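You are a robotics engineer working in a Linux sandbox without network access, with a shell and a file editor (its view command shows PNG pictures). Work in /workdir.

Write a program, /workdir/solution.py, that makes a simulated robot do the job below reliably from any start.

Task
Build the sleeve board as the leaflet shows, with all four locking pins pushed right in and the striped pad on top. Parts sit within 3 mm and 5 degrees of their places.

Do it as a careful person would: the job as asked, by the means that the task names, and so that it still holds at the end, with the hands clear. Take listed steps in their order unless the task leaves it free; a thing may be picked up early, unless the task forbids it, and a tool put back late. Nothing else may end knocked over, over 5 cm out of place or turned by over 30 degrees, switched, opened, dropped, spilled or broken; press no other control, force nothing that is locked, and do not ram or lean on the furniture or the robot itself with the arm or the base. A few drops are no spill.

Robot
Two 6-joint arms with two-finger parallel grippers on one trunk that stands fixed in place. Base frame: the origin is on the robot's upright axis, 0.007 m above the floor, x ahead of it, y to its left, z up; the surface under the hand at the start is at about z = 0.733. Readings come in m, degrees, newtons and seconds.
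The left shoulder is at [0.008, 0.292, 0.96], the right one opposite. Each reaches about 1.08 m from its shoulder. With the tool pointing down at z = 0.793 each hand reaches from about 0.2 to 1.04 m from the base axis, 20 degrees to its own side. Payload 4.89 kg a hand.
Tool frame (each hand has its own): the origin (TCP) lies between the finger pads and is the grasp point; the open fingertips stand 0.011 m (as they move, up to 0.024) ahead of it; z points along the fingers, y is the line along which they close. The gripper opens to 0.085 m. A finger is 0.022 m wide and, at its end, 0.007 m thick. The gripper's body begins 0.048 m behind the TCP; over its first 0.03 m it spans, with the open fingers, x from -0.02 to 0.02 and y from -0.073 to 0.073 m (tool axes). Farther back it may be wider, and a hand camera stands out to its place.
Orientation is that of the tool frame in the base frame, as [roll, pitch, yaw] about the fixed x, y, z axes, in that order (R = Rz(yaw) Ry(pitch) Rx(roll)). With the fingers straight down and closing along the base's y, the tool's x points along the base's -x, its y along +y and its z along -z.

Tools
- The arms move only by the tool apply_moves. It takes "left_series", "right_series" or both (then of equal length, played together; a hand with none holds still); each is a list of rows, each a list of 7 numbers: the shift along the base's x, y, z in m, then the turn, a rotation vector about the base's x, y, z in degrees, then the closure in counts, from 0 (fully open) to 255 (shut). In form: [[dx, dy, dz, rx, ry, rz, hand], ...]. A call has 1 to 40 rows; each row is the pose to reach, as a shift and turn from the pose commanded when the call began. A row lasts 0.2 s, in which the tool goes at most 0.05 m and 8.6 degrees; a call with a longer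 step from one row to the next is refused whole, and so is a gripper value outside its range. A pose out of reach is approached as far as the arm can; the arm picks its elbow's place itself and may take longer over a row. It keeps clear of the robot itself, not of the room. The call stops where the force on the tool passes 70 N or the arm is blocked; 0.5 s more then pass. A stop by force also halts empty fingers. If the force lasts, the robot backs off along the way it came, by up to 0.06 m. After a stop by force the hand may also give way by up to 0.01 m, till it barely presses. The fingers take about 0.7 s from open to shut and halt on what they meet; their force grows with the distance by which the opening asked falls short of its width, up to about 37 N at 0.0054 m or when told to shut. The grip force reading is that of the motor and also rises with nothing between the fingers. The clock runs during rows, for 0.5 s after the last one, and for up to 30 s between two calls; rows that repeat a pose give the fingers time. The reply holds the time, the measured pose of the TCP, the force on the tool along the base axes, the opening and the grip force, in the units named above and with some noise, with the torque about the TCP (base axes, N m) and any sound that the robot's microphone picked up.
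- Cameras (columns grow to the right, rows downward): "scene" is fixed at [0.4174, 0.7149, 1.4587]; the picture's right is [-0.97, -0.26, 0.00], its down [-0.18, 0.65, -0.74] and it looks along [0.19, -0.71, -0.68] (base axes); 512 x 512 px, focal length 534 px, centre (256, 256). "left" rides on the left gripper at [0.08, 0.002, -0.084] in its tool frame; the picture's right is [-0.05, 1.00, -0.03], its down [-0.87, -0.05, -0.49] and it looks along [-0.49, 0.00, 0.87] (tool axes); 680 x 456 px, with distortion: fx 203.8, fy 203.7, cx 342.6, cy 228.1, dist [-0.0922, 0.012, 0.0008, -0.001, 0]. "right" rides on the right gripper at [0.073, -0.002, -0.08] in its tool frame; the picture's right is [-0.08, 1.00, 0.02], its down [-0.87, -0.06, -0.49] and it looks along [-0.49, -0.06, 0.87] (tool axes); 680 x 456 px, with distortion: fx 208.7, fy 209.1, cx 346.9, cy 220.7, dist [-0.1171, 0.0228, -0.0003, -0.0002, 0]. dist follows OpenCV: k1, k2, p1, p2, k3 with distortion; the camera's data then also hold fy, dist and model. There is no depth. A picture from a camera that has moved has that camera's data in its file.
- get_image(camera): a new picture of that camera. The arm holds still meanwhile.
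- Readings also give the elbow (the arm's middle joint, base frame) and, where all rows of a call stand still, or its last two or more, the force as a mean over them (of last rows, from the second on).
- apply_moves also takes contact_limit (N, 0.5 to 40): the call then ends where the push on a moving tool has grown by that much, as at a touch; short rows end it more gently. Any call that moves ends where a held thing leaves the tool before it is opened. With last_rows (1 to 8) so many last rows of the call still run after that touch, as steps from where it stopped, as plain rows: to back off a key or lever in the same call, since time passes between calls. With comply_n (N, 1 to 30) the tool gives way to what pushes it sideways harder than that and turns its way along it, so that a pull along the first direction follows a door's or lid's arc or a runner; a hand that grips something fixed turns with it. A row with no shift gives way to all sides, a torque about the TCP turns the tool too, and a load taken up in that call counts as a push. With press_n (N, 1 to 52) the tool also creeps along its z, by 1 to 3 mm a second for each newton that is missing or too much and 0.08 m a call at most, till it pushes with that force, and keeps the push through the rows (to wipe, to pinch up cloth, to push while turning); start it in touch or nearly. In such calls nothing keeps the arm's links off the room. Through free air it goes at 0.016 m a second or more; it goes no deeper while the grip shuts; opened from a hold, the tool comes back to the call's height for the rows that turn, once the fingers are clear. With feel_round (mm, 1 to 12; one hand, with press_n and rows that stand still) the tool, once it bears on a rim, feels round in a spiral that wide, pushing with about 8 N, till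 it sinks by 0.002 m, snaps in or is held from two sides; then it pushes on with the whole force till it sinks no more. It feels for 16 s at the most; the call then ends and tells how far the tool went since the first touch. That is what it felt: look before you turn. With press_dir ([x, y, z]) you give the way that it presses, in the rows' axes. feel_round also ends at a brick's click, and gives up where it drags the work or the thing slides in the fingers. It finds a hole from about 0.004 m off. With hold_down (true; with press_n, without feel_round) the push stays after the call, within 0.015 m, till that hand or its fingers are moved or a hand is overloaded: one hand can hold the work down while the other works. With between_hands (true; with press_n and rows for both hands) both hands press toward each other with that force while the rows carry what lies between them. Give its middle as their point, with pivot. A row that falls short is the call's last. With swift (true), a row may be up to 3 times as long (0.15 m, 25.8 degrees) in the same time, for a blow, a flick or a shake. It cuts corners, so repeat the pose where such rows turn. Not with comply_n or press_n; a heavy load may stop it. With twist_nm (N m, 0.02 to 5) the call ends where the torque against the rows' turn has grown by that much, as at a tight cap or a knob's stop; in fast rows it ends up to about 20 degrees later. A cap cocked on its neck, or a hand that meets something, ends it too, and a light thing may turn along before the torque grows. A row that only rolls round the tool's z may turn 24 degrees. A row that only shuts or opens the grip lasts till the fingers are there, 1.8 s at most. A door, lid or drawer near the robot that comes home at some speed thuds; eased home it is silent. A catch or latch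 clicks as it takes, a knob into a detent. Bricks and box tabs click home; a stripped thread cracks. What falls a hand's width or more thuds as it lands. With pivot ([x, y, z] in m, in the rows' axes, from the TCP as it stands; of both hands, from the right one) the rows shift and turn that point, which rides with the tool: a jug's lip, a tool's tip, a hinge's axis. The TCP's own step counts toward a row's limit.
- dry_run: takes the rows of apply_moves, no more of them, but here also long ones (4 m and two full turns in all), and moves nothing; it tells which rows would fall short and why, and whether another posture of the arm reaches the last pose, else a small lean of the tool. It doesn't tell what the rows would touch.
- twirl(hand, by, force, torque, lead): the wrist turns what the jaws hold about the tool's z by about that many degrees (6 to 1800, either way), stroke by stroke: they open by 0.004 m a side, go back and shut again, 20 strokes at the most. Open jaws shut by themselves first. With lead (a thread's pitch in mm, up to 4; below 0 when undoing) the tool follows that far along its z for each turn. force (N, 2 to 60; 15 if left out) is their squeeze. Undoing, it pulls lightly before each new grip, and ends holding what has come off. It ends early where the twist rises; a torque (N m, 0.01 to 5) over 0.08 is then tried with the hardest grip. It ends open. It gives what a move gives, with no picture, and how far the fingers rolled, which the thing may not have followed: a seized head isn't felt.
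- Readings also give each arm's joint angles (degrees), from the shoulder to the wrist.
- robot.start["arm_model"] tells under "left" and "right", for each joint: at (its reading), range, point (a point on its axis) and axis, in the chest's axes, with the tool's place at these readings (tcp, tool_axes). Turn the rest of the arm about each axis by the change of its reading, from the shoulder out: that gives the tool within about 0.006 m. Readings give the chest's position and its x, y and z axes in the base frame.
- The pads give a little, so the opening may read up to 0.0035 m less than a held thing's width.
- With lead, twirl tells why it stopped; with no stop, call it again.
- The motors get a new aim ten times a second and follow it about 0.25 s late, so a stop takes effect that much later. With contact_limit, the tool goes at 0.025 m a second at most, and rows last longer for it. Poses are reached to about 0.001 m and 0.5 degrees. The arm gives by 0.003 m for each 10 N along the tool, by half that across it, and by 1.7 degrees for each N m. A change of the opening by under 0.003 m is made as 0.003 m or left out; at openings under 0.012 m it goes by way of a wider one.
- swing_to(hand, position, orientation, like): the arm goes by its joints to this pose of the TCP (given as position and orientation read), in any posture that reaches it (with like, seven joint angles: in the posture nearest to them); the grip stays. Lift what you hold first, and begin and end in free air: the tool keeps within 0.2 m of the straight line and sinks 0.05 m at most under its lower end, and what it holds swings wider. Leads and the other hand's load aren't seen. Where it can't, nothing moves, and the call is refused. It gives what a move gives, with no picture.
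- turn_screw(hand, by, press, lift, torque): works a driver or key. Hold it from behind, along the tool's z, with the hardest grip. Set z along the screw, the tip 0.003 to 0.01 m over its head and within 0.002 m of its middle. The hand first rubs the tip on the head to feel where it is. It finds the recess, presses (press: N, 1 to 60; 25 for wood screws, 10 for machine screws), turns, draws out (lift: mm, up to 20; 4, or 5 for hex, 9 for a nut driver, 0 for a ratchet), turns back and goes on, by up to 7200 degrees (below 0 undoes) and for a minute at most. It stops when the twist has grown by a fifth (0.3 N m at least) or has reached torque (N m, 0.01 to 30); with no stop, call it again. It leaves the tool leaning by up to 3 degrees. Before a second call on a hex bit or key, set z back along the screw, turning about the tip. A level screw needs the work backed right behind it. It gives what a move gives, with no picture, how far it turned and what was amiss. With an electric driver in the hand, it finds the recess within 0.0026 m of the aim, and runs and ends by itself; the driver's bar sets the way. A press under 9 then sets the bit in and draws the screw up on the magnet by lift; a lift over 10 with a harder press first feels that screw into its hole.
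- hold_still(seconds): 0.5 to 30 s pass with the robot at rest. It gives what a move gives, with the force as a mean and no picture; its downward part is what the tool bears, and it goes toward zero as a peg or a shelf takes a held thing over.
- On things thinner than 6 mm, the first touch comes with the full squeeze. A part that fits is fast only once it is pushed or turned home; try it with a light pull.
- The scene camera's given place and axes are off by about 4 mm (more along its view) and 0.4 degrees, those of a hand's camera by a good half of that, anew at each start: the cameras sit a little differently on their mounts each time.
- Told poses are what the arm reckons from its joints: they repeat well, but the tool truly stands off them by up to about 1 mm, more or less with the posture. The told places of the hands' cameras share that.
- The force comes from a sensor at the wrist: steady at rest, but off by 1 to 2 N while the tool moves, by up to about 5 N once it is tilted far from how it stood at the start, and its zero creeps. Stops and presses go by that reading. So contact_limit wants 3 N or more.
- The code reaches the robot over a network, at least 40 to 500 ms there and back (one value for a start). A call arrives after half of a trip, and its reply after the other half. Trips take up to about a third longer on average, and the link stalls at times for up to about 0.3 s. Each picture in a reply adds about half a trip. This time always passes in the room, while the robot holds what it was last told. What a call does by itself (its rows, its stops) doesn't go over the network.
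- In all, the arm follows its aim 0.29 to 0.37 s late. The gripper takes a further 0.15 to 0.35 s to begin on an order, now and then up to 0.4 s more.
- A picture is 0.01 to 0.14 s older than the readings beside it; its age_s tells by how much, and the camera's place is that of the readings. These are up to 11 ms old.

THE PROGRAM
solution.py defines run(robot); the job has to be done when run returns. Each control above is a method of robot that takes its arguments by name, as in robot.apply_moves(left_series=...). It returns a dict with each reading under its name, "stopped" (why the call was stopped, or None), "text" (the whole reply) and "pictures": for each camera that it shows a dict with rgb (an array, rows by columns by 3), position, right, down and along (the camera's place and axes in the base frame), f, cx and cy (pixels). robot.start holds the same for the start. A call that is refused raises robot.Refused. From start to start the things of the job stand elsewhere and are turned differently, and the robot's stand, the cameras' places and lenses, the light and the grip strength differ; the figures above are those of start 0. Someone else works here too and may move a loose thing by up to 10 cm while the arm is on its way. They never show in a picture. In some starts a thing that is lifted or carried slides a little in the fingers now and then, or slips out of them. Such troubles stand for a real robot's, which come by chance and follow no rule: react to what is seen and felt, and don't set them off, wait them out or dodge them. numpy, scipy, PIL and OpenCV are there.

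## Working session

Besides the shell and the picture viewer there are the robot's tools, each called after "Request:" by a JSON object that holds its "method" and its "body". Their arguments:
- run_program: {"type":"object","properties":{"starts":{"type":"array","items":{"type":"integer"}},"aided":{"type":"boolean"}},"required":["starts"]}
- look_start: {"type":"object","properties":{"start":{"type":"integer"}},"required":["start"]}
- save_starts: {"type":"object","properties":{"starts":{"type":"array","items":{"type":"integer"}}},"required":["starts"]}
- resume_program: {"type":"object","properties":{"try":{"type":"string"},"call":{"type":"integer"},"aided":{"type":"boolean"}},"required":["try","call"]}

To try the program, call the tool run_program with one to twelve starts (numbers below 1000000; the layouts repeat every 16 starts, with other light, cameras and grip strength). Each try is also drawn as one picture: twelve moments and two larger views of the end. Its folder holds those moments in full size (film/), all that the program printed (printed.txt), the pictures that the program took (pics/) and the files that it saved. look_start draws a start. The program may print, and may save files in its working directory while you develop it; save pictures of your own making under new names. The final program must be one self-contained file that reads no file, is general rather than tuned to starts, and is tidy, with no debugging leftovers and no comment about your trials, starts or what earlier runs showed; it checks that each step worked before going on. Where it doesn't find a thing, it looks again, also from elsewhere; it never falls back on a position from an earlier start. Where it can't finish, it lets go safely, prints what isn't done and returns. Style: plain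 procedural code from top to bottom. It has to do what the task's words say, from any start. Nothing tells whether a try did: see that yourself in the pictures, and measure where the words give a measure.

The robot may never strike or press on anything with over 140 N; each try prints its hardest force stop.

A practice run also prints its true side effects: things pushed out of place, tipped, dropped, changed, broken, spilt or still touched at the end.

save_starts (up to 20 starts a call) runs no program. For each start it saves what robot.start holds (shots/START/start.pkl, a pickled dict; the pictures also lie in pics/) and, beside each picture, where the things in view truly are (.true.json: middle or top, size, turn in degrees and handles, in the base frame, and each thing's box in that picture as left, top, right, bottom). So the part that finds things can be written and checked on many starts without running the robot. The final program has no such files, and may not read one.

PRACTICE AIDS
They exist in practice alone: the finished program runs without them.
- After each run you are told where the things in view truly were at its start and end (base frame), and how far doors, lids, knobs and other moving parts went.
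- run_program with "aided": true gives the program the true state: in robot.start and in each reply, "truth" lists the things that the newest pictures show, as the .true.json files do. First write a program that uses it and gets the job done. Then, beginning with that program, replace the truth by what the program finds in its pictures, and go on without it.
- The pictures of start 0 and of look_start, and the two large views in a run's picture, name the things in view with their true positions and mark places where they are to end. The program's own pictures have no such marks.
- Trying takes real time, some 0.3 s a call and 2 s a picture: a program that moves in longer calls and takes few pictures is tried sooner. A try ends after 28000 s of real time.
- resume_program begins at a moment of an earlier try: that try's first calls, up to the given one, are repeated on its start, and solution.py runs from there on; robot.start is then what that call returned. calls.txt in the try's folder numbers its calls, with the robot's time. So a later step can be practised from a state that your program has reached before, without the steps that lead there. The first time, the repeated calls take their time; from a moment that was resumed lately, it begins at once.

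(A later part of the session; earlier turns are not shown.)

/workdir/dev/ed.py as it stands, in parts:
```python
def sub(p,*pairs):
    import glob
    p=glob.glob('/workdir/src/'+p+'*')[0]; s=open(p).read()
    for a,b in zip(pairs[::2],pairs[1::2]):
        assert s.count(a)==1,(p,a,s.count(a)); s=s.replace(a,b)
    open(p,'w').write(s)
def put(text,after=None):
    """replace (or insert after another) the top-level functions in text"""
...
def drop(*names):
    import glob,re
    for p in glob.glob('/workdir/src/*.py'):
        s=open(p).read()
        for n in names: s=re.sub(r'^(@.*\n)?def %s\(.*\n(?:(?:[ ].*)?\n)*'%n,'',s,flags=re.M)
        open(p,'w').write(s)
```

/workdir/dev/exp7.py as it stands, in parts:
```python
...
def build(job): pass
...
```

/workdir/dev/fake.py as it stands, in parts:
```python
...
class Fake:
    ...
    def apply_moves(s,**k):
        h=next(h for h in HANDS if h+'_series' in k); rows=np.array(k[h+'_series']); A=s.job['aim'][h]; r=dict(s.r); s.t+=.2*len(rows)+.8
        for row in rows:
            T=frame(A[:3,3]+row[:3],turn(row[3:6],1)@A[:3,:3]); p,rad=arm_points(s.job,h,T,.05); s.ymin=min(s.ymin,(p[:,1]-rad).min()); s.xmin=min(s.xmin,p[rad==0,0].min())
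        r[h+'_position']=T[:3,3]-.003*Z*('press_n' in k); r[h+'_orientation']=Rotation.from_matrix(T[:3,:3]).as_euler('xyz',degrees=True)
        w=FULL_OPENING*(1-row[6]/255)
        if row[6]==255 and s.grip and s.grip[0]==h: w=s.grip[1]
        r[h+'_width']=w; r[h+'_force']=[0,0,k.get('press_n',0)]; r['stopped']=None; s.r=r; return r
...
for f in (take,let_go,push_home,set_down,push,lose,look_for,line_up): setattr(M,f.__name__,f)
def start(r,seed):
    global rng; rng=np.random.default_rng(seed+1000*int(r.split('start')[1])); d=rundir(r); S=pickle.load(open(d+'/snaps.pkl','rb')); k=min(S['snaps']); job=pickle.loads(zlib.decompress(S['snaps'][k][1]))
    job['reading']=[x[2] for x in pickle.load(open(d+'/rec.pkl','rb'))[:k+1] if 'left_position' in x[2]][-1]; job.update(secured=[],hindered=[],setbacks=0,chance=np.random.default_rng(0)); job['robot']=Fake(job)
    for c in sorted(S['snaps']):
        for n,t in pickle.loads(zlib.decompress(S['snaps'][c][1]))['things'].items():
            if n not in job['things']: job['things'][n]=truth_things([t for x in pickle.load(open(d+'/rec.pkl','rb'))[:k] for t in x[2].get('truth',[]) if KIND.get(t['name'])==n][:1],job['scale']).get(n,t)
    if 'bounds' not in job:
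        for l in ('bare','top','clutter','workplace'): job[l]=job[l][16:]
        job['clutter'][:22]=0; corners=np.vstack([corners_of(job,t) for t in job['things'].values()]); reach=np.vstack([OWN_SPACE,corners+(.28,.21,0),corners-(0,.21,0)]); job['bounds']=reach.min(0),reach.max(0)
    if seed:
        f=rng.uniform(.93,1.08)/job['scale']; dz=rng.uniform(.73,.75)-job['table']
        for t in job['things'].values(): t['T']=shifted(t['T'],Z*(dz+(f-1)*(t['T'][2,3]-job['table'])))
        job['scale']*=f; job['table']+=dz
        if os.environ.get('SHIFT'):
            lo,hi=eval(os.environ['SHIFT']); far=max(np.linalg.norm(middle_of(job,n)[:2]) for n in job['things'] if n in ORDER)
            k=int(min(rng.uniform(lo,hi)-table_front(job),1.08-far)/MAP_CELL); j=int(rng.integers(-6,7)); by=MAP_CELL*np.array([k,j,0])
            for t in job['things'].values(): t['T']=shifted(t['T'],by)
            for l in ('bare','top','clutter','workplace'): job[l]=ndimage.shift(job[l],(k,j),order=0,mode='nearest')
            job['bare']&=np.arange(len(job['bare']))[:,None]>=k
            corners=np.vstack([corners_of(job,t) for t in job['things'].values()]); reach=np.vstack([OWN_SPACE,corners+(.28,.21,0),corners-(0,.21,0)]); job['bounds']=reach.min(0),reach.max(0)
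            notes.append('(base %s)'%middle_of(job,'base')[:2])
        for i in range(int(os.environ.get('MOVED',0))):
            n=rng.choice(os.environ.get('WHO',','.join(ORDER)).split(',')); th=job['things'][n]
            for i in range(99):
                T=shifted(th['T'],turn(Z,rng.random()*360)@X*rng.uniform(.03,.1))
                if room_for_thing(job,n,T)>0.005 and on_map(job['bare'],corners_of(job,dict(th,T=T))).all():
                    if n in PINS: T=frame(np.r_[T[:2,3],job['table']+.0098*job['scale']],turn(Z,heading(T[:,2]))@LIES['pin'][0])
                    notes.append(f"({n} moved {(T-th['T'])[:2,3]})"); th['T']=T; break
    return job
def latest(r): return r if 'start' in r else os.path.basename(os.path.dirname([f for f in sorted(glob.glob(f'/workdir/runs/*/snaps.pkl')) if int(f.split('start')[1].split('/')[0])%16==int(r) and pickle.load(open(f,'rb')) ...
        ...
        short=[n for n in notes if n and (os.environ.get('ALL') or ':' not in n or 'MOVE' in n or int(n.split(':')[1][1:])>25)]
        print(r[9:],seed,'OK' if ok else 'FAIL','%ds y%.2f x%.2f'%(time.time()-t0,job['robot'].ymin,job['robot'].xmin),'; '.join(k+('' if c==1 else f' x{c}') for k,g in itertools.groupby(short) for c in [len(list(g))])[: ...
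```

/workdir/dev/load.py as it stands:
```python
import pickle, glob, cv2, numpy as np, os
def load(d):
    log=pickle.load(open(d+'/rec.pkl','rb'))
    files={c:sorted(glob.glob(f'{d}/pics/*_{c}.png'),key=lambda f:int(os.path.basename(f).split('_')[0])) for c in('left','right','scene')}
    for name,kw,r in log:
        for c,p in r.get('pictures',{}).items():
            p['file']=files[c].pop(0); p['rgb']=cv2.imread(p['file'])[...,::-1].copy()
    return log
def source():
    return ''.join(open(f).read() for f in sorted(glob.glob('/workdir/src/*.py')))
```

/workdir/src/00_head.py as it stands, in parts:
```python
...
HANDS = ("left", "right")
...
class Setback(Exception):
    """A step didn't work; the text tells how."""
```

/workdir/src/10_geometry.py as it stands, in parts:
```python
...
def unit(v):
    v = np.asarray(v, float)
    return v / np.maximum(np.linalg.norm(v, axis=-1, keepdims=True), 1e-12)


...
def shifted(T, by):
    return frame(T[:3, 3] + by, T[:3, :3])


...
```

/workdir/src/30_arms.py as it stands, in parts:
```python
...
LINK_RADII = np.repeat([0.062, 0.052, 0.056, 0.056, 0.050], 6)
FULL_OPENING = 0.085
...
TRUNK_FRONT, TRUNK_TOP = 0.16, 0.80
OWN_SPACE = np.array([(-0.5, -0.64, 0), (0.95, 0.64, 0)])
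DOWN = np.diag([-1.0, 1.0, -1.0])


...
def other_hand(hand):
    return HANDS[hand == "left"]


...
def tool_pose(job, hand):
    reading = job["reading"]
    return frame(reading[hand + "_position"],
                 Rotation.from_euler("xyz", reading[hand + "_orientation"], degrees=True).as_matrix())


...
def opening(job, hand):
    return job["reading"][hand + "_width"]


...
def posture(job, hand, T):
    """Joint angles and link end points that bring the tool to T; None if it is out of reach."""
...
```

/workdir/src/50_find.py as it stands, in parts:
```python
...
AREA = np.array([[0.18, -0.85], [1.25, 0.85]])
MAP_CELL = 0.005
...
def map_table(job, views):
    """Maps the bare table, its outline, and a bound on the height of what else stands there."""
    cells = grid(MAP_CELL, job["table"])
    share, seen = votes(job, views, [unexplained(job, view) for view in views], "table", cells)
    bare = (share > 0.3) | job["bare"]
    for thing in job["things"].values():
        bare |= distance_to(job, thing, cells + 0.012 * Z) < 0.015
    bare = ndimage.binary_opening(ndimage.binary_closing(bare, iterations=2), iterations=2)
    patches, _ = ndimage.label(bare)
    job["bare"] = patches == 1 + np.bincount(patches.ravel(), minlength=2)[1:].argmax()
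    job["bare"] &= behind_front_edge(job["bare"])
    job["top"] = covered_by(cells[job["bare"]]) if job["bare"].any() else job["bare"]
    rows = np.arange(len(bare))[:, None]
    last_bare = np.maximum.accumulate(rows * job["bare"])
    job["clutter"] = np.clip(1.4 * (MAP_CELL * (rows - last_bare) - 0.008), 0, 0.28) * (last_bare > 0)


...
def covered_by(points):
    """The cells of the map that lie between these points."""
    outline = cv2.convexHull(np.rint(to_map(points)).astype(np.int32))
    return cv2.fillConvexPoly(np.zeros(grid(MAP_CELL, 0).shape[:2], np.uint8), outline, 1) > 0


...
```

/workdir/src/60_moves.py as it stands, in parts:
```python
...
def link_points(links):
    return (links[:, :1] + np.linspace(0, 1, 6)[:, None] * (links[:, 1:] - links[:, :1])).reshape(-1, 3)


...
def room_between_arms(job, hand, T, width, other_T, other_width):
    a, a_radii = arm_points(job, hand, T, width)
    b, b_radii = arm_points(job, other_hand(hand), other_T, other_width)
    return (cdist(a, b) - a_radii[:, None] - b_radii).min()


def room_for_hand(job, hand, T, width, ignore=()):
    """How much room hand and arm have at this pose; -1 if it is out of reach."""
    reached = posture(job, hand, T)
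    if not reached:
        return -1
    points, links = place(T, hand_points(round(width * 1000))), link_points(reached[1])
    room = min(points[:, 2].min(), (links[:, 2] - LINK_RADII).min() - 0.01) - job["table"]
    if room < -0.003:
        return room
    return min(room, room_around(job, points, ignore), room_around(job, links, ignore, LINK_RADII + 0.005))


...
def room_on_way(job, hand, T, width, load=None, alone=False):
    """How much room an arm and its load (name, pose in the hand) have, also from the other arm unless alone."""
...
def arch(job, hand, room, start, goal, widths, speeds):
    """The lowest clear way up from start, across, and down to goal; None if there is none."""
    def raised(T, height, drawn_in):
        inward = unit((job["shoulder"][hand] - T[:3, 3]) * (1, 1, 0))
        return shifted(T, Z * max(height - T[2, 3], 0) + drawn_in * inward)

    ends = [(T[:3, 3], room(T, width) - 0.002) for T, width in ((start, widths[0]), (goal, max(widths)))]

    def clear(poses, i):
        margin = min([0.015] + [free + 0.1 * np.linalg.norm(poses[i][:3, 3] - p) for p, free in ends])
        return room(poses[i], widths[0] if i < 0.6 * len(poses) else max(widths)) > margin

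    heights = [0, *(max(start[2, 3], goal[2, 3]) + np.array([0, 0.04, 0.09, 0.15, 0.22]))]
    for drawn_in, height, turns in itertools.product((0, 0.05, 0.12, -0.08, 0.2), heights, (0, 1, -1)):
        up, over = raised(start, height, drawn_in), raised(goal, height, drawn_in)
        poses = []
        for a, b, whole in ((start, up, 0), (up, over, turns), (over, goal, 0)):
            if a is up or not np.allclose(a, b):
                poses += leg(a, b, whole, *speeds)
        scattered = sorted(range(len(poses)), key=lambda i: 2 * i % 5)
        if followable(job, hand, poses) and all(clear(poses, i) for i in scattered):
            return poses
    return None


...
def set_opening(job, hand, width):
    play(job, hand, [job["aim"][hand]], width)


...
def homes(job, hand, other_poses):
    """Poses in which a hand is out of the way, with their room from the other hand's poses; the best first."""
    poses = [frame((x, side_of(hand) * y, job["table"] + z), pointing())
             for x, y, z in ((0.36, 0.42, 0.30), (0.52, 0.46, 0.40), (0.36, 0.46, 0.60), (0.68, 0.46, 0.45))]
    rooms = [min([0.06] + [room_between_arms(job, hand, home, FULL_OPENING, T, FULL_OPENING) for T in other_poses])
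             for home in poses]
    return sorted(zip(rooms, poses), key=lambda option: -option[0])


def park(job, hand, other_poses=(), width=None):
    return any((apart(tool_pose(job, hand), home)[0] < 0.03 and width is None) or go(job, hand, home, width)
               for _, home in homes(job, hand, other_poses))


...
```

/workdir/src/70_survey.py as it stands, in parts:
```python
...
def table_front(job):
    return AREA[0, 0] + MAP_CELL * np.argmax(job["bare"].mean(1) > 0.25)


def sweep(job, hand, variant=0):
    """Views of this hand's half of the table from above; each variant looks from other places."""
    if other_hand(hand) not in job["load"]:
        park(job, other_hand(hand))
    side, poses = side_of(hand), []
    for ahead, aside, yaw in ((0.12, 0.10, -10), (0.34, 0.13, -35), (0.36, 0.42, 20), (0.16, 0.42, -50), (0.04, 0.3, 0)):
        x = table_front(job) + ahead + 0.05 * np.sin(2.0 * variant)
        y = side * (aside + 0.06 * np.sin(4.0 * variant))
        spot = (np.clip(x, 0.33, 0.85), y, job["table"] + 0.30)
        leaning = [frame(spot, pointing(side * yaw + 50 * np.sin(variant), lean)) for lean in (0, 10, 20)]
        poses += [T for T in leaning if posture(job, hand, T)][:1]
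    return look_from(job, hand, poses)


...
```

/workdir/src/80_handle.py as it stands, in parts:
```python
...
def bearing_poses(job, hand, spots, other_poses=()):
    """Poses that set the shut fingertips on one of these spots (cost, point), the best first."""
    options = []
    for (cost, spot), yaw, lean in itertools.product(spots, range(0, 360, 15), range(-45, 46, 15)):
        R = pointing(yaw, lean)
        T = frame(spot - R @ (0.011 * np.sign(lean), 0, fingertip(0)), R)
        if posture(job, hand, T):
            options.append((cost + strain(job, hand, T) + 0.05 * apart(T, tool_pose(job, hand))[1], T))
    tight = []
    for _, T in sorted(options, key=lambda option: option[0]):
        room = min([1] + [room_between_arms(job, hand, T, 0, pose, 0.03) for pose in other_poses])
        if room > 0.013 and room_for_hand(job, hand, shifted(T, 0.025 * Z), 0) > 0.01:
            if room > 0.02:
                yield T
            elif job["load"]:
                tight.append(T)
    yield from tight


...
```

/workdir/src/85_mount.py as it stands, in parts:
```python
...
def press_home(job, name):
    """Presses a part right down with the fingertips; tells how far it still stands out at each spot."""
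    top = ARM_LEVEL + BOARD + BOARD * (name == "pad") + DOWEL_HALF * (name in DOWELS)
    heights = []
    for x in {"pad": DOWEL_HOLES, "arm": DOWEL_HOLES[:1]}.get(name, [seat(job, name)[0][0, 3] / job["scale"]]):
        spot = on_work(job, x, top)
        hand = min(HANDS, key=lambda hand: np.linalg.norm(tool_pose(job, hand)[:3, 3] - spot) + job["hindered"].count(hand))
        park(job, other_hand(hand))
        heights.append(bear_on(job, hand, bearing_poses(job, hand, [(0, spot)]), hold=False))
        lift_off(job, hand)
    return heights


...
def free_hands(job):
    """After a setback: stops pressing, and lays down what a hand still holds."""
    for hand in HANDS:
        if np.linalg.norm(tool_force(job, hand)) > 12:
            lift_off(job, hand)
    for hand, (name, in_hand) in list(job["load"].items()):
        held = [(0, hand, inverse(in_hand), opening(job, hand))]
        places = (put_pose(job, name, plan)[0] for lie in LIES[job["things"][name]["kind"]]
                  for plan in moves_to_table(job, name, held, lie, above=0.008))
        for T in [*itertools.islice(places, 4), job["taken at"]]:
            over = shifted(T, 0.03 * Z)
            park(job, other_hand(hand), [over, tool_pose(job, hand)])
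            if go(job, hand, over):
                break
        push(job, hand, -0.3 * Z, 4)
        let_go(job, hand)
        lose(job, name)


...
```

```bash
cd /workdir && cat dev/ed.py dev/top.py; sed -n 1,30p dev/t1.py
```

```text
def sub(p,*pairs):
    import glob
    p=glob.glob('/workdir/src/'+p+'*')[0]; s=open(p).read()
    for a,b in zip(pairs[::2],pairs[1::2]):
        assert s.count(a)==1,(p,a,s.count(a)); s=s.replace(a,b)
    open(p,'w').write(s)
def put(text,after=None):
    """replace (or insert after another) the top-level functions in text"""
    import glob,re
    for f in re.split(r'\n\n\n(?=def |@)',text.strip()):
        name=re.search(r'^def (\w+)',f,re.M)[1]
        for target,keep in ((name,False),(after,True)):
            hit=[(p,m) for p in sorted(glob.glob('/workdir/src/*.py')) for m in [re.search(r'^(@.*\n)?def %s\(.*\n(?:(?:[ ].*)?\n)*'%target,open(p).read(),re.M)] if m]
            if hit: break
        else: raise Exception('no place for '+name)
        p,m=hit[0]; s=open(p).read(); open(p,'w').write(s[:m.end() if keep else m.start()]+f+'\n\n\n'+s[m.end():]); after=name
def drop(*names):
    import glob,re
    for p in glob.glob('/workdir/src/*.py'):
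        s=open(p).read()
        for n in names: s=re.sub(r'^(@.*\n)?def %s\(.*\n(?:(?:[ ].*)?\n)*'%n,'',s,flags=re.M)
        open(p,'w').write(s)
"""top view of a job"""
from at import *
def topview(job,k=2,extra=()):
    im=np.zeros(job['bare'].shape+(3,),np.uint8); im[job['bare']]=(90,110,90); im[...,2]=np.maximum(im[...,2],(job['clutter']>0)*np.clip(80+job['clutter']*1500,0,255))
    im=cv2.resize(im,None,fx=k,fy=k,interpolation=cv2.INTER_NEAREST)
    px=lambda p:np.rint((np.asarray(p)[...,1::-1]-AREA[0,::-1])/MAP_CELL*k+k/2).astype(np.int32)
    for n,t in job['things'].items():
        for pc in SHAPES[t['kind']]['pieces']:
            cv2.polylines(im,[cv2.convexHull(px(place(t['T'],pc*job['scale'])))],True,{'pin':(255,0,255),'base':(0,255,255),'dowel':(255,255,0)}.get(t['kind'],(255,255,255)),1)
    for n in PINS[:2]:
        g,w=goal_of(job,n); cv2.line(im,px(g[:3,3]),px(g[:3,3]-1.3*w),(0,255,0),1)
    for p in extra: cv2.circle(im,px(p),2,(255,128,0),-1)
    return im[::-1,::-1][k*30:-k*15,k*40:-k*40].copy()
def truthjob(s):
    job,views,tr=setup(f'runs/006_start{s}'); job.update(bare=False,load={},built=['base'],lost={})
    b=[t for t in tr if t['name']=='base board'][0]; job['scale']=s0=b['size'][0]/.38; job['table']=b['foot_top_z'][0]
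    job['things']={(k[:-1]+' '+str(int(k[-1])+1) if k[-1].isdigit() else k):v for k,v in truth_things(tr,s0).items()}
    for n in PINS:
        if n in job['things']: T=job['things'][n]['T']; job['things'][n]['T']=frame(T[:3,3],turn(Z,heading(T[:,2]))@turn(Y,90))
    map_table(job,views); return job,views
if __name__=='__main__':
    ims=[]
    for s in sys.argv[1:]:
        job,_=truthjob(s); pickle.dump(job,open(f'/workdir/v/job{s}.pkl','wb')); ims.append(topview(job))
    mont(ims,2,'/workdir/v/a.png')
import sys; sys.path.insert(0,'/workdir/dev')
from load import *; from mont import mont
exec(source())
np.set_printoptions(precision=2,suppress=True,linewidth=200)
KIND={'base board':'base','arm board':'arm','striped pad':'pad','straight post':'post','knee post':'knee','locking pin':'pin','dowel':'dowel','post holder':'holder','pin rest':'rest'}
def truth_things(tr,s):
    out={}
    for t in tr:
        k=KIND.get(t['name'])
        if not k: continue
        T=frame(t['centre'],turn(Z,t['yaw']))
        if k in('base','arm','pad','holder','rest'): T[2,3]-=t['size'][2]/2
        if k=='knee': T=T@frame(R=turn(X,90) if t['tilt']>60 else turn(Y,t['tilt']))@frame([-.036*s,0,0])
        if k=='pin': T=T@frame(R=turn(X,-90))@frame([0,0,-.04*s])
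        n=k if k not in('pin','dowel') else k+str(sum(a.startswith(k) for a in out))
        out[n]=dict(kind=k,T=T)
    return out
def setup(d):
    L=load(d); job=dict(mount={h:np.zeros(6) for h in HANDS},calibrated=set(),things={},table=.74,scale=1.,table_tint={h:[] for h in HANDS}); views=[]; tr={}
    job['shoulder']={h:np.array(L[0][2]['arm_model'][h]['point'][0])+L[0][2]['chest position'] for h in HANDS}
    for n,k,r in L:
        if 'left_position' in r: job['reading']=r
        for t in r.get('truth',[]):
            if not any(a==t['name'] and np.linalg.norm(np.array(b)-t['centre'])<.01 for a,b in tr): tr[(t['name'],tuple(t['centre']))]=t
        for c,p in r.get('pictures',{}).items():
            if c!='scene': views.append(make_view(job,c,p))
    return job,views,list(tr.values())
def overlay(job,v,names=None,k=2):
    im=cv2.resize(v['lens']['rgb'][...,::-1],None,fx=k,fy=k,interpolation=cv2.INTER_CUBIC)
    cs,_=cv2.findContours(cv2.resize(v['free'],None,fx=k,fy=k),cv2.RETR_LIST,cv2.CHAIN_APPROX_NONE); cv2.drawContours(im,cs,-1,(255,128,0),1)
```

Request:
{"method": "run_program", "body": {"starts": [145,26,2], "aided": true}}

```text
start 145: the program ran to its end; ended at 14 s after 8 calls; force stops 0; side effects: none; picture: runs/036_start145/film.png
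truly, at the start (base frame, m): base board middle [0.473, 0.058, 0.761], turned -106.0 degrees; straight post middle [0.452, 0.304, 0.809], turned -112.0 degrees; knee post middle [0.814, 0.333, 0.765], turned -107.0 degrees; arm board middle [0.682, 0.036, 0.759], turned -96.0 degrees; locking pin middle [0.412, -0.221, 0.766], turned -63.0 degrees; locking pin middle [0.433, -0.264, 0.766], turned -63.0 degrees; locking pin middle [0.455, -0.307, 0.766], turned -63.0 degrees; locking pin middle [0.477, -0.35, 0.766], turned -63.0 degrees; dowel middle [0.673, -0.302, 0.762], turned 60.0 degrees; dowel middle [0.618, -0.228, 0.762], turned 172.0 degrees; striped pad middle [0.614, 0.116, 0.759], turned -94.0 degrees; tape measure middle [0.882, -0.463, 0.783], turned -131.0 degrees; pin rest middle [0.445, -0.285, 0.759], turned -63.0 degrees; sleeve board leaflet middle [0.874, 0.004, 0.876], turned -99.0 degrees; post holder middle [0.581, 0.484, 0.762], turned -107.0 degrees
truly, at the end (base frame, m): base board middle [0.473, 0.058, 0.761], turned -106.0 degrees; straight post middle [0.452, 0.304, 0.809], turned -112.0 degrees; knee post middle [0.814, 0.333, 0.765], turned -107.0 degrees; arm board middle [0.682, 0.036, 0.759], turned -96.0 degrees; locking pin middle [0.412, -0.221, 0.766], turned -63.0 degrees; locking pin middle [0.433, -0.264, 0.766], turned -63.0 degrees; locking pin middle [0.455, -0.307, 0.766], turned -63.0 degrees; locking pin middle [0.477, -0.35, 0.766], turned -63.0 degrees; dowel middle [0.673, -0.302, 0.762], turned 60.0 degrees; dowel middle [0.618, -0.228, 0.762], turned 172.0 degrees; striped pad middle [0.614, 0.116, 0.759], turned -94.0 degrees; tape measure middle [0.882, -0.463, 0.783], turned -131.0 degrees
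front 0.355 0.74
3.1138121934665453
4.11104319055828
not done, or not seen to be home: post, knee, pin 1, pin 2, arm, pin 3, pin 4, dowel 1, dowel 2, pad
real 8 s, cpu 1 s

start 26: the program ran to its end; ended at 14 s after 8 calls; force stops 0; side effects: none; picture: runs/036_start26/film.png
truly, at the start (base frame, m): base board middle [0.397, 0.045, 0.761], turned -87.0 degrees; straight post middle [0.329, 0.41, 0.812], turned 118.0 degrees; knee post middle [0.613, 0.289, 0.807], turned -123.0 degrees; arm board middle [0.526, 0.044, 0.759], turned -90.0 degrees; locking pin middle [0.354, -0.209, 0.766], turned -84.0 degrees; locking pin middle [0.359, -0.26, 0.766], turned -84.0 degrees; locking pin middle [0.364, -0.311, 0.766], turned -84.0 degrees; locking pin middle [0.369, -0.362, 0.766], turned -84.0 degrees; dowel middle [0.461, -0.216, 0.762], turned 171.0 degrees; dowel middle [0.501, -0.263, 0.762], turned -70.0 degrees; striped pad middle [0.634, 0.018, 0.759], turned -96.0 degrees; pin rest middle [0.363, -0.285, 0.759], turned -84.0 degrees; sleeve board leaflet middle [0.784, -0.093, 0.875], turned -92.0 degrees; post holder middle [0.516, 0.419, 0.762], turned -104.0 degrees; tape measure middle [0.838, -0.488, 0.781], turned -56.0 degrees
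truly, at the end (base frame, m): base board middle [0.397, 0.045, 0.761], turned -87.0 degrees; straight post middle [0.329, 0.41, 0.812], turned 118.0 degrees; knee post middle [0.613, 0.289, 0.807], turned -123.0 degrees; arm board middle [0.526, 0.044, 0.759], turned -90.0 degrees; locking pin middle [0.354, -0.209, 0.766], turned -84.0 degrees; locking pin middle [0.359, -0.26, 0.766], turned -84.0 degrees; locking pin middle [0.364, -0.311, 0.766], turned -84.0 degrees; locking pin middle [0.369, -0.362, 0.766], turned -84.0 degrees; dowel middle [0.461, -0.216, 0.762], turned 171.0 degrees; dowel middle [0.501, -0.263, 0.762], turned -70.0 degrees; striped pad middle [0.634, 0.018, 0.759], turned -96.0 degrees; tape measure middle [0.838, -0.488, 0.781], turned -56.0 degrees; sleeve board leaflet middle [0.784, -0.093, 0.875], turned -92.0 degrees
front 0.295 0.74
3.1138121934665453
4.11104319055828
not done, or not seen to be home: post, knee, pin 1, pin 2, arm, pin 3, pin 4, dowel 1, dowel 2, pad
real 8 s, cpu 1 s

start 2: the program ran to its end; ended at 15 s after 8 calls; force stops 0; side effects: none; picture: runs/036_start2/film.png
truly, at the start (base frame, m): base board middle [0.74, -0.002, 0.753], turned -80.0 degrees; straight post middle [0.652, 0.239, 0.805], turned 179.0 degrees; knee post middle [0.74, 0.569, 0.758], turned -112.0 degrees; arm board middle [0.872, -0.018, 0.752], turned -88.0 degrees; locking pin middle [0.709, -0.278, 0.759], turned -87.0 degrees; locking pin middle [0.713, -0.329, 0.759], turned -87.0 degrees; locking pin middle [0.716, -0.38, 0.759], turned -87.0 degrees; locking pin middle [0.719, -0.432, 0.759], turned -87.0 degrees; dowel middle [0.856, -0.398, 0.755], turned -102.0 degrees; dowel middle [0.83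, -0.362, 0.755], turned 48.0 degrees; striped pad middle [0.952, 0.041, 0.752], turned -90.0 degrees; pin rest middle [0.715, -0.355, 0.752], turned -87.0 degrees; post holder middle [0.746, 0.374, 0.754], turned -93.0 degrees
truly, at the end (base frame, m): base board middle [0.74, -0.002, 0.753], turned -80.0 degrees; straight post middle [0.652, 0.239, 0.805], turned 179.0 degrees; knee post middle [0.74, 0.569, 0.758], turned -112.0 degrees; arm board middle [0.872, -0.018, 0.752], turned -88.0 degrees; locking pin middle [0.709, -0.278, 0.759], turned -87.0 degrees; locking pin middle [0.713, -0.329, 0.759], turned -87.0 degrees; locking pin middle [0.716, -0.38, 0.759], turned -87.0 degrees; locking pin middle [0.719, -0.432, 0.759], turned -87.0 degrees; dowel middle [0.856, -0.398, 0.755], turned -102.0 degrees; dowel middle [0.83, -0.362, 0.755], turned 48.0 degrees; striped pad middle [0.952, 0.041, 0.752], turned -90.0 degrees; pin rest middle [0.715, -0.355, 0.752], turned -87.0 degrees
front 0.55 0.74
3.1138121934665453
4.11104319055828
not done, or not seen to be home: post, knee, pin 1, pin 2, arm, pin 3, pin 4, dowel 1, dowel 2, pad
real 9 s, cpu 1 s
```

```bash
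cd /workdir && python3 - <<'E'
import cv2,glob,numpy as np
rows=[]
for s in (145,26,2):
    fs=sorted(glob.glob(f'runs/036_start{s}/pics/*_left.png'))[-2:]
    rows.append(np.hstack([cv2.resize(cv2.imread(f)[140:310,150:450],None,fx=2.5,fy=2.5,interpolation=cv2.INTER_CUBIC) for f in fs])); print(fs)
cv2.imwrite('/tmp/sh.png',np.vstack(rows))
E
```

```text
['runs/036_start145/pics/008_left.png', 'runs/036_start145/pics/010_left.png']
['runs/036_start26/pics/008_left.png', 'runs/036_start26/pics/010_left.png']
['runs/036_start2/pics/008_left.png', 'runs/036_start2/pics/010_left.png']
```

View /tmp/sh.png

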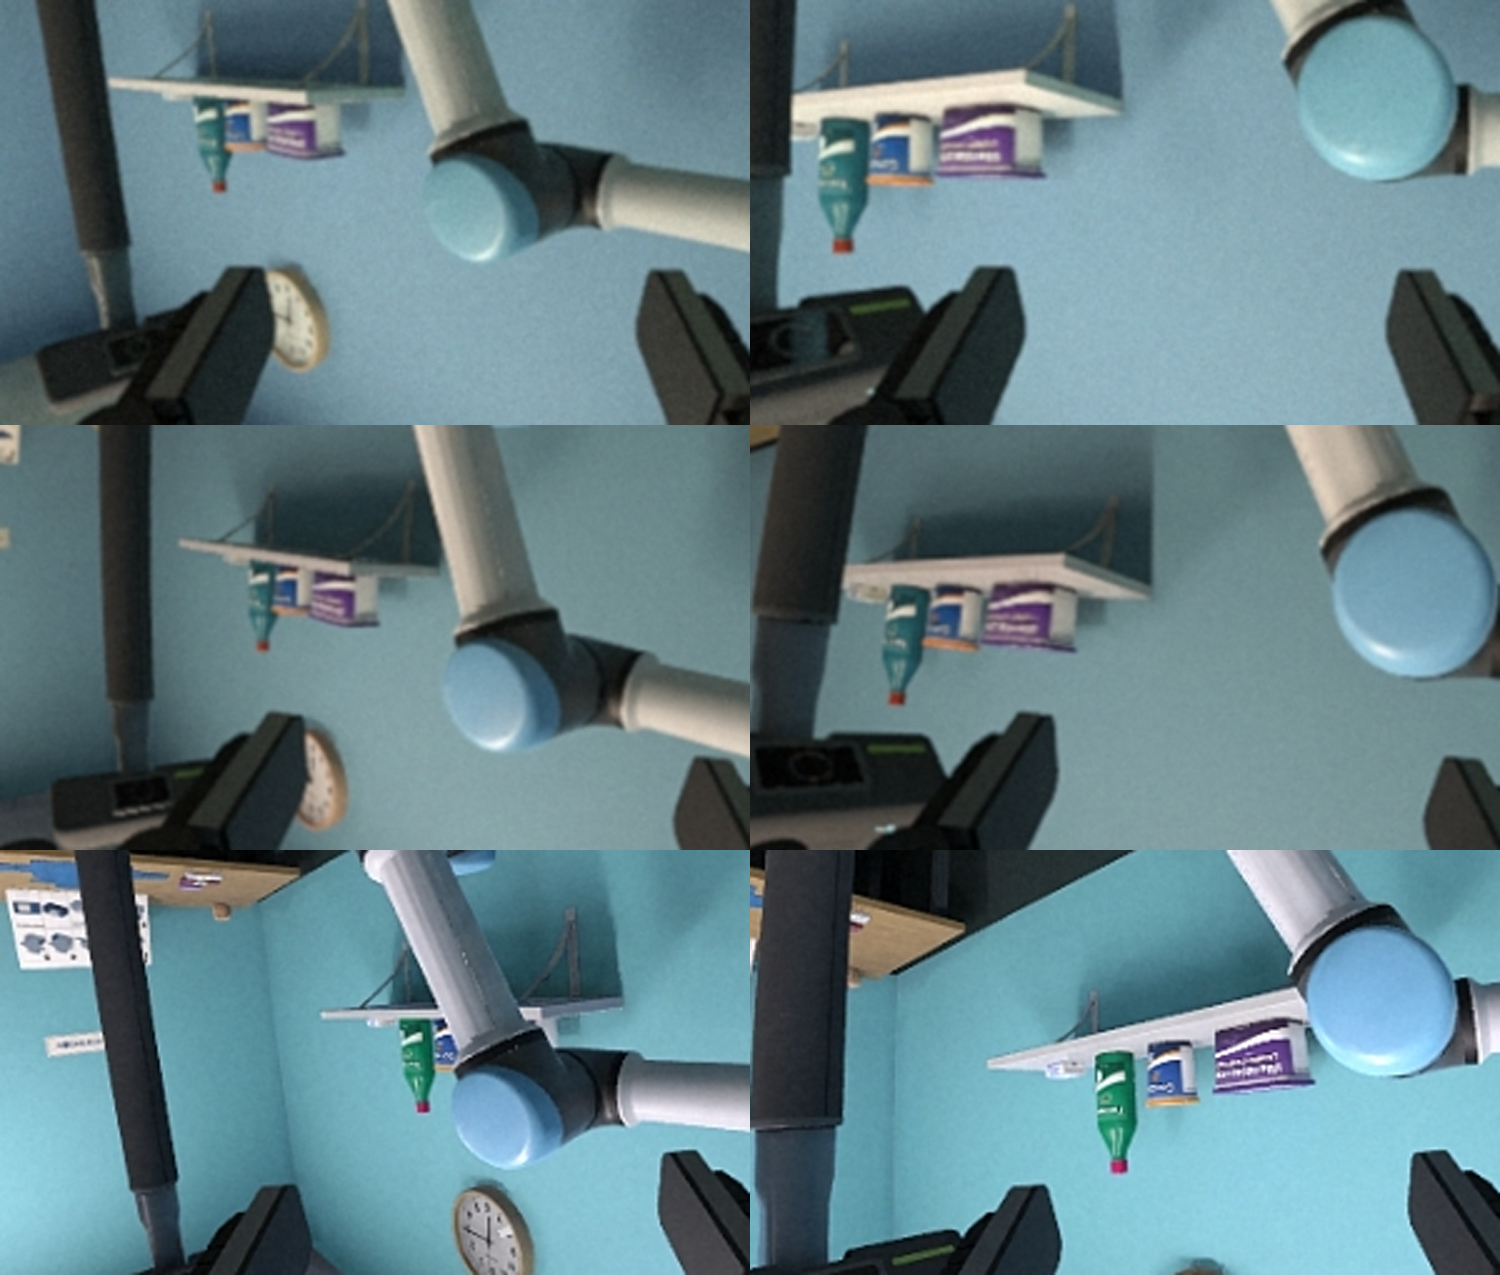

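```bash
cd /workdir && python3 - <<'E'
import cv2,glob,json,numpy as np
np.set_printoptions(precision=3,suppress=True)
def ray(f,u,v):
    c=json.load(open(f.replace('.png','.json'))); K=np.array([[c['f'],0,c['cx']],[0,c['fy'],c['cy']],[0,0,1]])
    p=cv2.undistortPoints(np.array([[[u%750/2.5+150,v%425/2.5+140]]],float),K,np.array(c['dist']))[0,0]
    d=p[0]*np.array(c['right'])+p[1]*np.array(c['down'])+np.array(c['along']); return np.array(c['position']),d/np.linalg.norm(d)
def tri(s,a,b):
    fs=sorted(glob.glob(f'runs/036_start{s}/pics/*_left.png'))[-2:]
    (p,d),(q,e)=ray(fs[0],*a),ray(fs[1],*b); t=np.linalg.lstsq(np.c_[d,-e],q-p,rcond=None)[0]; return (p+t[0]*d+q+t[1]*e)/2, round(np.linalg.norm(p+t[0]*d-q-t[1]*e),4)
print('145 near outer',*tri(145,(306,102),(1025,84)))
print('145 near wall',*tri(145,(404,98),(1122,112)))
print('145 cap',*tri(145,(220,190),(844,249)))
print('145 tub outer',*tri(145,(310,158),(1008,179)))
print('26 near outer',*tri(26,(343,576),(1062,567)))
print('26 near wall',*tri(26,(439,578),(1152,599)))
print('26 cap',*tri(26,(263,648),(897,702)))
print('2 cap',*tri(2,(423,1110),(1119,1170)))
print('2 far outer',*tri(2,(321,1019),(988,1069)))
fs=sorted(glob.glob(f'runs/036_start2/pics/*_left.png'))[-2:]
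for uv in ((528,1015),(623,1006)):
  p,d=ray(fs[0],*uv)
  for y in (-.48,-.5,-.52,-.72,-.74): print(p+d*(y-p[1])/d[1])
E
```

```text
145 near outer [-0.227 -0.351  1.263] 0.0017
145 near wall [-0.246 -0.582  1.265] 0.0019
145 cap [-0.785 -0.396  1.525] 0.0015
145 tub outer [-0.344 -0.42   1.387] 0.0069
26 near outer [-0.257 -0.387  1.274] 0.0034
26 near wall [-0.287 -0.639  1.272] 0.0023
26 cap [-0.851 -0.485  1.531] 0.0014
2 cap [-0.439 -0.688  1.525] 0.0014
2 far outer [-0.769 -0.595  1.268] 0.0029
[ 0.126 -0.48   1.252]
[ 0.109 -0.5    1.254]
[ 0.092 -0.52   1.255]
[-0.074 -0.72   1.273]
[-0.091 -0.74   1.275]
[ 0.292 -0.48   1.241]
[ 0.281 -0.5    1.242]
[ 0.27  -0.52   1.244]
[ 0.159 -0.72   1.258]
[ 0.148 -0.74   1.26 ]
```

```bash
cd /workdir/dev && grep -n "table_front\|room_behind\|\"front\"" ../src/* *.py | cut -c1-170
```

```text
../src/70_survey.py:47:def table_front(job):
../src/70_survey.py:57:        x = table_front(job) + ahead + 0.05 * np.sin(2.0 * variant)
exp7.py:5:    print('front', table_front(job), job['table'])
fake.py:63:            k=int(min(rng.uniform(lo,hi)-table_front(job),1.08-far)/MAP_CELL); j=int(rng.integers(-6,7)); by=MAP_CELL*np.array([k,j,0])
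shelf.py:11:    L=pickle.load(open(d+'/rec.pkl','rb')); front=table_front(job)
```

```bash
cd /workdir/dev && export OPENBLAS_NUM_THREADS=1 && cp -r ../src /workdir/src_before_shelf && python3 - <<'E'
from ed import *
drop('table_front')
sub('30','''OWN_SPACE = np.array([(-0.5, -0.64, 0), (0.95, 0.64, 0)])
''','''OWN_SPACE = np.array([(-0.5, -0.64, 0), (0.95, 0.64, 0)])
UNSEEN_BEHIND, UNSEEN_HEIGHT = 0.39, 0.525
''')
sub('50','''    job["top"] = covered_by(''','''    job["front"] = AREA[0, 0] + MAP_CELL * np.argmax(job["bare"].mean(1) > 0.25)
    job["top"] = covered_by(''')
put('''def room_behind(job, links):
    """The forearm's room from where unseen furniture may stand: well behind the table's front and below the elbows."""
    gaps = links[6:, ::2] - (job["front"] - UNSEEN_BEHIND, job["table"] + UNSEEN_HEIGHT)
    return (np.linalg.norm(gaps.clip(0), axis=1) - LINK_RADII[6:]).min() - 0.012
''',after='room_between_arms')
sub('60','''    room = min(points[:, 2].min(), (links[:, 2] - LINK_RADII).min() - 0.01) - job["table"]
''','''    lowest = min(points[:, 2].min(), (links[:, 2] - LINK_RADII).min() - 0.01)
    room = min(lowest - job["table"], room_behind(job, links))
''','((0.36, 0.42, 0.30), (0.52, 0.46, 0.40),','((0.43, 0.42, 0.39), (0.54, 0.46, 0.40),')
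sub('70','x = table_front(job) + ahead','x = job["front"] + ahead',
'''for lean in (0, 10, 20)]
        poses += [T for T in leaning if posture(job, hand, T)][:1]''','''for lean in (0, 10, 20, -10, -20)]
        poses += [T for T in leaning if room_for_hand(job, hand, T, FULL_OPENING) > 0.02][:1]''')
s=open('fake.py').read()
s=s.replace("def start(r,seed):","def table_front(job): return AREA[0,0]+MAP_CELL*np.argmax(job['bare'].mean(1)>.25)\ndef start(r,seed):")
s=s.replace("    return job\ndef latest","    job['front']=table_front(job)\n    for h in HANDS:\n        if room_for_hand(job,h,tool_pose(job,h),.085)<.01:\n            T=job['aim'][h]=homes(job,h,[])[0][1]; job['reading']=job['robot'].r=dict(job['reading'],**{h+'_position':T[:3,3],h+'_orientation':Rotation.from_matrix(T[:3,:3]).as_euler('xyz',degrees=True)})\n    if os.environ.get('SURVEY'): notes.append('views %s'%[len(f(job,h)) for f,h in ((sweep,'right'),(sweep,'left'),(calibration_views,'left'),(calibration_views,'right'))])\n    return job\ndef latest")
s=s.replace("s.xmin=min(s.xmin,p[rad==0,0].min())","P=posture(s.job,h,T); s.xmin=min(s.xmin,room_behind(s.job,link_points(P[1]))) if P else s.xmin")
s=s.replace("y%.2f x%.2f","y%.2f b%.3f")
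open('fake.py','w').write(s)
E
(SURVEY=1 python3 fake.py 4 2 3 6 14 0 7 8 > /tmp/f1.txt 2>&1 &) ; SURVEY=1 python3 fake.py 1 5 10 9 11 12 13 15 > /tmp/f2.txt 2>&1; sleep 20; cat /tmp/f1.txt /tmp/f2.txt
```

```text
148 0 FAIL 83s y-0.62 b0.015 views [5, 5, 4, 4]; noside dowel 2; MOVE pd:l45; the left hand found no way; MOVE pd:l45; the left hand found no way; no hand can take pad; MOVE pd:l45; the left hand found no way; MOVE pd:l45; the left hand found no way; no hand can take pad; pd:l30; the left
66 0 OK 38s y-0.61 b0.015 views [5, 5, 4, 4]; MOVE ke:l45; noside knee; noside dowel 1; noside dowel 2; pd:l35; the left hand found no way; pd:l35; the left hand found no way; no hand can take pad; pd:l40
131 0 FAIL 52s y-0.63 b0.015 views [5, 5, 4, 4]; MOVE ke:l30; the left hand found no way; the right hand found no way x2; the left hand found no way x2; the right hand found no way x2; the left hand found no way x2; the right hand found no way
2006 0 OK 44s y-0.61 b0.015 views [5, 5, 4, 4]; MOVE ke:l45; noside knee; noside dowel 1
110 0 OK 44s y-0.62 b0.016 views [5, 5, 4, 4]; MOVE ke:l30; noside dowel 1
144 0 OK 32s y-0.64 b0.019 views [5, 5, 4, 4]; noside dowel 2
55 0 OK 38s y-0.59 b0.015 views [5, 5, 4, 4]
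120 0 OK 57s y-0.60 b0.020 views [5, 5, 4, 4]; MOVE am:l0
145 0 OK 77s y-0.61 b0.016 views [5, 5, 4, 4]; MOVE ke:l45; the right hand found no way
149 0 OK 45s y-0.61 b0.016 views [5, 5, 4, 4]; MOVE ke:l30
42 0 OK 65s y-0.62 b0.006 views [5, 5, 4, 4]
57 0 OK 43s y-0.65 b0.017 views [5, 5, 4, 4]
1003 0 OK 45s y-0.59 b0.016 views [5, 5, 4, 4]
60 0 OK 35s y-0.61 b0.015 views [5, 5, 4, 4]; noside dowel 2
109 0 OK 36s y-0.60 b0.017 views [5, 5, 4, 4]; noside dowel 1
111 0 OK 28s y-0.65 b0.016 views [5, 5, 4, 4]
```

```bash
cd /workdir/dev && export OPENBLAS_NUM_THREADS=1 && python3 - <<'E'
from ed import *
sub('30','UNSEEN_BEHIND, UNSEEN_HEIGHT = 0.39, 0.525','UNSEEN_BEHIND, UNSEEN_ASIDE, UNSEEN_HEIGHT = 0.40, 0.35, 0.52')
put('''def room_behind(job, links):
    """The forearm's room from the space behind and beside the shoulders, where unseen furniture may stand."""
    x, y, z = links[6:].T
    gaps = np.c_[x - job["front"] + UNSEEN_BEHIND, UNSEEN_ASIDE - abs(y), z - job["table"] - UNSEEN_HEIGHT]
    return (np.linalg.norm(gaps.clip(0), axis=1) - LINK_RADII[6:]).min() - 0.012
''')
E
(SURVEY=1 python3 fake.py 4 2 1 > /tmp/f1.txt 2>&1 &) ; SURVEY=1 python3 fake.py 3 6 14 > /tmp/f2.txt 2>&1; sleep 40; cat /tmp/f1.txt /tmp/f2.txt
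```

```text
148 0 OK 34s y-0.62 b0.015 views [5, 5, 4, 4]; MOVE pd:l45
66 0 OK 29s y-0.60 b0.016 views [5, 5, 4, 4]; MOVE ke:l45; noside knee; noside dowel 1; pd:l35
145 0 OK 60s y-0.61 b0.015 views [5, 5, 4, 4]; MOVE ke:l45; the right hand found no way
131 0 FAIL 66s y-0.63 b0.018 views [5, 5, 4, 4]; MOVE ke:l30; the left hand found no way; the right hand found no way x2; the left hand found no way x2; the right hand found no way x2; the left hand found no way x2; the right hand found no way
2006 0 OK 29s y-0.61 b0.018 views [5, 5, 4, 4]; MOVE ke:l45; noside knee; noside dowel 1
110 0 OK 32s y-0.62 b0.005 views [5, 5, 4, 4]; MOVE ke:l45; noside dowel 1
```

```bash
cd /workdir/dev && export OPENBLAS_NUM_THREADS=1 && cat > /tmp/dbg.py <<'E'
import sys,os; sys.path.insert(0,'/workdir/dev'); os.environ['SURVEY']='1'
from fake import *
import fake
job=start(latest(sys.argv[1]),int(sys.argv[2]) if len(sys.argv)>2 else 0)
_go=M.go; n=[0]
def go(job,hand,goal,width=None):
    r=_go(job,hand,goal,width)
    if not r:
        n[0]+=1; w=opening(job,hand); o=other_hand(hand); A=job['aim'][hand]; L=job['load'].get(hand)
        print('FAIL',sys._getframe(1).f_code.co_name,hand,L and L[0],job['built'][-1],'other at',tool_pose(job,o)[:3,3])
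        for T in (A,goal):
            P=posture(job,hand,T)
            print('   ',T[:3,3],T[:3,2],P and P[0].round(),'way %.3f alone %.3f'%(room_on_way(job,hand,T,w,L),room_on_way(job,hand,T,w,L,True)),P and 'behind %.3f'%room_behind(job,link_points(P[1])))
        if n[0]>4: pickle.dump((dict(job,robot=None),hand,goal,width),open('/tmp/case.pkl','wb')); sys.exit()
    return r
M.go=go
M.build(job)
E
python3 /tmp/dbg.py 3; python3 /tmp/dbg.py 1
```

```text
FAIL go_past left None pin 2 other at [0.62 0.05 0.81]
    [ 0.69 -0.01  0.92] [ 0.    0.5  -0.87] [ 32.  54.  43.  80. 115. -54.] way 0.027 alone 0.035 behind 0.199
    [0.94 0.07 0.81] [ 0.01 -0.42 -0.91] [ 7. 77. 18. 99. 65. 99.] way 0.022 alone 0.022 behind 0.291
FAIL <genexpr> right None pin 2 other at [ 0.69 -0.01  0.92]
    [0.62 0.05 0.81] [ 0.26 -0.03 -0.97] [ 32.  41.  90. 142.  99.  37.] way 0.027 alone 0.030 behind 0.133
    [ 0.43 -0.42  1.13] [ 0.  0. -1.] [-21. -20. 108.  88.  90. -21.] way 0.034 alone 0.034 behind 0.034
FAIL <genexpr> right None pin 2 other at [ 0.69 -0.01  0.92]
    [0.62 0.05 0.81] [ 0.26 -0.03 -0.97] [ 32.  41.  90. 142.  99.  37.] way 0.027 alone 0.030 behind 0.133
    [ 0.54 -0.46  1.14] [ 0.  0. -1.] [-21.  -4.  94.  90.  90. -21.] way 0.059 alone 0.059 behind 0.059
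FAIL <genexpr> right None pin 2 other at [ 0.69 -0.01  0.92]
    [0.62 0.05 0.81] [ 0.26 -0.03 -0.97] [ 32.  41.  90. 142.  99.  37.] way 0.027 alone 0.030 behind 0.133
    [ 0.36 -0.46  1.34] [ 0.  0. -1.] [-34. -21.  76.  55.  90. -34.] way 0.034 alone 0.034 behind 0.034
FAIL go_past left None dowel 2 other at [ 0.68 -0.11  0.95]
    [0.43 0.42 1.13] [-0. -0. -1.] [-21. -20. 108.  88.  90. -21.] way 0.034 alone 0.034 behind 0.034
    [0.83 0.02 0.81] [ 0. -0. -1.] [ 18.  63.  41. 105.  90. -70.] way 0.035 alone 0.035 behind 0.245
FAIL <genexpr> right None pin 2 other at [0.68 0.04 0.8 ]
    [0.42 0.13 0.82] [ 0.25 -0.07 -0.97] [ 50.  35.  98. 138. 104.  66.] way 0.029 alone 0.029 behind 0.268
    [ 0.43 -0.42  1.14] [ 0.  0. -1.] [-21. -20. 107.  87.  90. -21.] way 0.027 alone 0.027 behind 0.027
FAIL go_past right pin 3 arm other at [0.43 0.42 1.14]
    [ 0.42 -0.32  0.81] [ 0.23  0.12 -0.97] [-13.   3. 152. 167.  80. -39.] way 0.007 alone 0.007 behind 0.148
    [0.39 0.23 0.88] [ 0.25 -0.07 -0.97] [ 57.  38.  81. 123. 104.  73.] way 0.021 alone 0.021 behind 0.270
FAIL go_past right pin 3 arm other at [0.43 0.42 1.14]
    [ 0.42 -0.32  0.81] [ 0.23  0.12 -0.97] [-13.   3. 152. 167.  80. -39.] way 0.007 alone 0.007 behind 0.148
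    [0.39 0.23 0.88] [ 0.25 -0.07 -0.97] [ 57.  38.  81. 123. 104.  73.] way 0.021 alone 0.021 behind 0.270
FAIL look_from right None dowel 2 other at [0.48 0.07 0.93]
    [ 0.43 -0.42  1.14] [-0. -0. -1.] [-21. -20. 107.  87.  90. -21.] way 0.027 alone 0.027 behind 0.027
    [0.37 0.02 1.01] [ 0.66  0.24 -0.71] [ 50.   3. 130. 174. 111.  22.] way 0.042 alone 0.062 behind 0.142
```

```bash
cd /workdir/dev && export OPENBLAS_NUM_THREADS=1 && python3 - <<'E'
from ed import *
sub('60','''    def raised(T, height, drawn_in):
        inward = unit((job["shoulder"][hand] - T[:3, 3]) * (1, 1, 0))
        return shifted(T, Z * max(height - T[2, 3], 0) + drawn_in * inward)
''','''    def raised(T, height, reach, most):
        out = (T[:3, 3] - job["shoulder"][hand]) * (1, 1, 0)
        return shifted(T, Z * max(height - T[2, 3], 0) + np.clip(reach - np.linalg.norm(out), -most, most) * unit(out))
''','''    for drawn_in, height, turns in itertools.product((0, 0.05, 0.12, -0.08, 0.2), heights, (0, 1, -1)):
        up, over = raised(start, height, drawn_in), raised(goal, height, drawn_in)
''','''    detours = ((0.5, 0), (0.5, 0.05), (0.5, 0.12), (1, 0.08), (0, 0.08), (0.45, 0.2))
    for detour, height, turns in itertools.product(detours, heights, (0, 1, -1)):
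        up, over = raised(start, height, *detour), raised(goal, height, *detour)
''')
put('''def make_way(job, hand, poses=()):
    """Sends the other arm home, clear of these poses of this hand, which goes first if it is in the way."""
    other, poses = other_hand(hand), [*poses, tool_pose(job, hand)]
    if other not in job["load"] and not park(job, other, poses) and park(job, hand):
        park(job, other, poses)


def go_past(job, hand, goal, width=None):
    """Like go, but sends the other arm home and sets the fingers beforehand if it has to."""
    other = other_hand(hand)
    if room_between_arms(job, hand, goal, FULL_OPENING, tool_pose(job, other), opening(job, other)) < 0.05:
        make_way(job, hand, [goal])
    if go(job, hand, goal, width):
        return
    make_way(job, hand, [goal])
    set_opening(job, hand, width)
    if not go(job, hand, goal):
        job["hindered"].append(hand)
        raise Setback(f"the {hand} hand found no way")
''',after='park')
sub('70','''    if other_hand(hand) not in job["load"]:
        park(job, other_hand(hand))
    side, poses''','''    make_way(job, hand)
    side, poses''','''    if other_hand(hand) not in job["load"]:
        park(job, other_hand(hand))
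    views = []''','''    make_way(job, hand)
    views = []''','''    park(job, other_hand(hand))
    ends''','''    make_way(job, hand)
    ends''')
s=open('../src/85_mount.py').read()
s=s.replace('park(job, other_hand(hand), [over, tool_pose(job, hand)])','make_way(job, hand, [over])').replace('park(job, other_hand(hand))','make_way(job, hand)')
open('../src/85_mount.py','w').write(s)
E
grep -n "park(" ../src/*; (SURVEY=1 python3 fake.py 4 2 3 6 14 0 7 8 > /tmp/f1.txt 2>&1 &) ; SURVEY=1 python3 fake.py 1 5 10 9 11 12 13 15 > /tmp/f2.txt 2>&1; sleep 20; cat /tmp/f1.txt /tmp/f2.txt
```

```text
../src/60_moves.py:220:def park(job, hand, other_poses=(), width=None):
../src/60_moves.py:228:    if other not in job["load"] and not park(job, other, poses) and park(job, hand):
../src/60_moves.py:229:        park(job, other, poses)
../src/90_run.py:33:    return all([park(job, hand, width=FULL_OPENING) for hand in HANDS])
148 0 OK 27s y-0.60 b0.017 views [5, 5, 4, 4]; MOVE pd:l45
66 0 OK 24s y-0.60 b0.016 views [5, 5, 4, 4]; MOVE ke:l45; noside knee; noside dowel 1; pd:l35
131 0 OK 43s y-0.63 b0.020 views [5, 5, 4, 4]; MOVE ke:l30
2006 0 OK 45s y-0.61 b0.018 views [5, 5, 4, 4]; MOVE ke:l45; noside knee; noside dowel 1
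110 0 OK 44s y-0.62 b0.005 views [5, 5, 4, 4]; MOVE ke:l45; noside dowel 1
144 0 OK 23s y-0.64 b0.020 views [5, 5, 4, 4]; noside dowel 2
55 0 OK 23s y-0.59 b0.016 views [5, 5, 4, 4]
120 0 OK 42s y-0.60 b0.017 views [5, 5, 4, 4]; MOVE am:l0
145 0 OK 36s y-0.58 b0.015 views [5, 5, 4, 4]; MOVE ke:l45
149 0 OK 58s y-0.58 b0.016 views [5, 5, 4, 4]; MOVE ke:l30
42 0 OK 24s y-0.62 b0.017 views [5, 5, 4, 4]
57 0 OK 19s y-0.65 b0.018 views [5, 5, 4, 4]
1003 0 OK 26s y-0.62 b0.016 views [5, 5, 4, 4]
60 0 OK 24s y-0.61 b0.015 views [5, 5, 4, 4]; noside dowel 2
109 0 OK 38s y-0.60 b0.015 views [5, 5, 4, 4]; noside dowel 1
111 0 OK 37s y-0.65 b0.016 views [5, 5, 4, 4]
```

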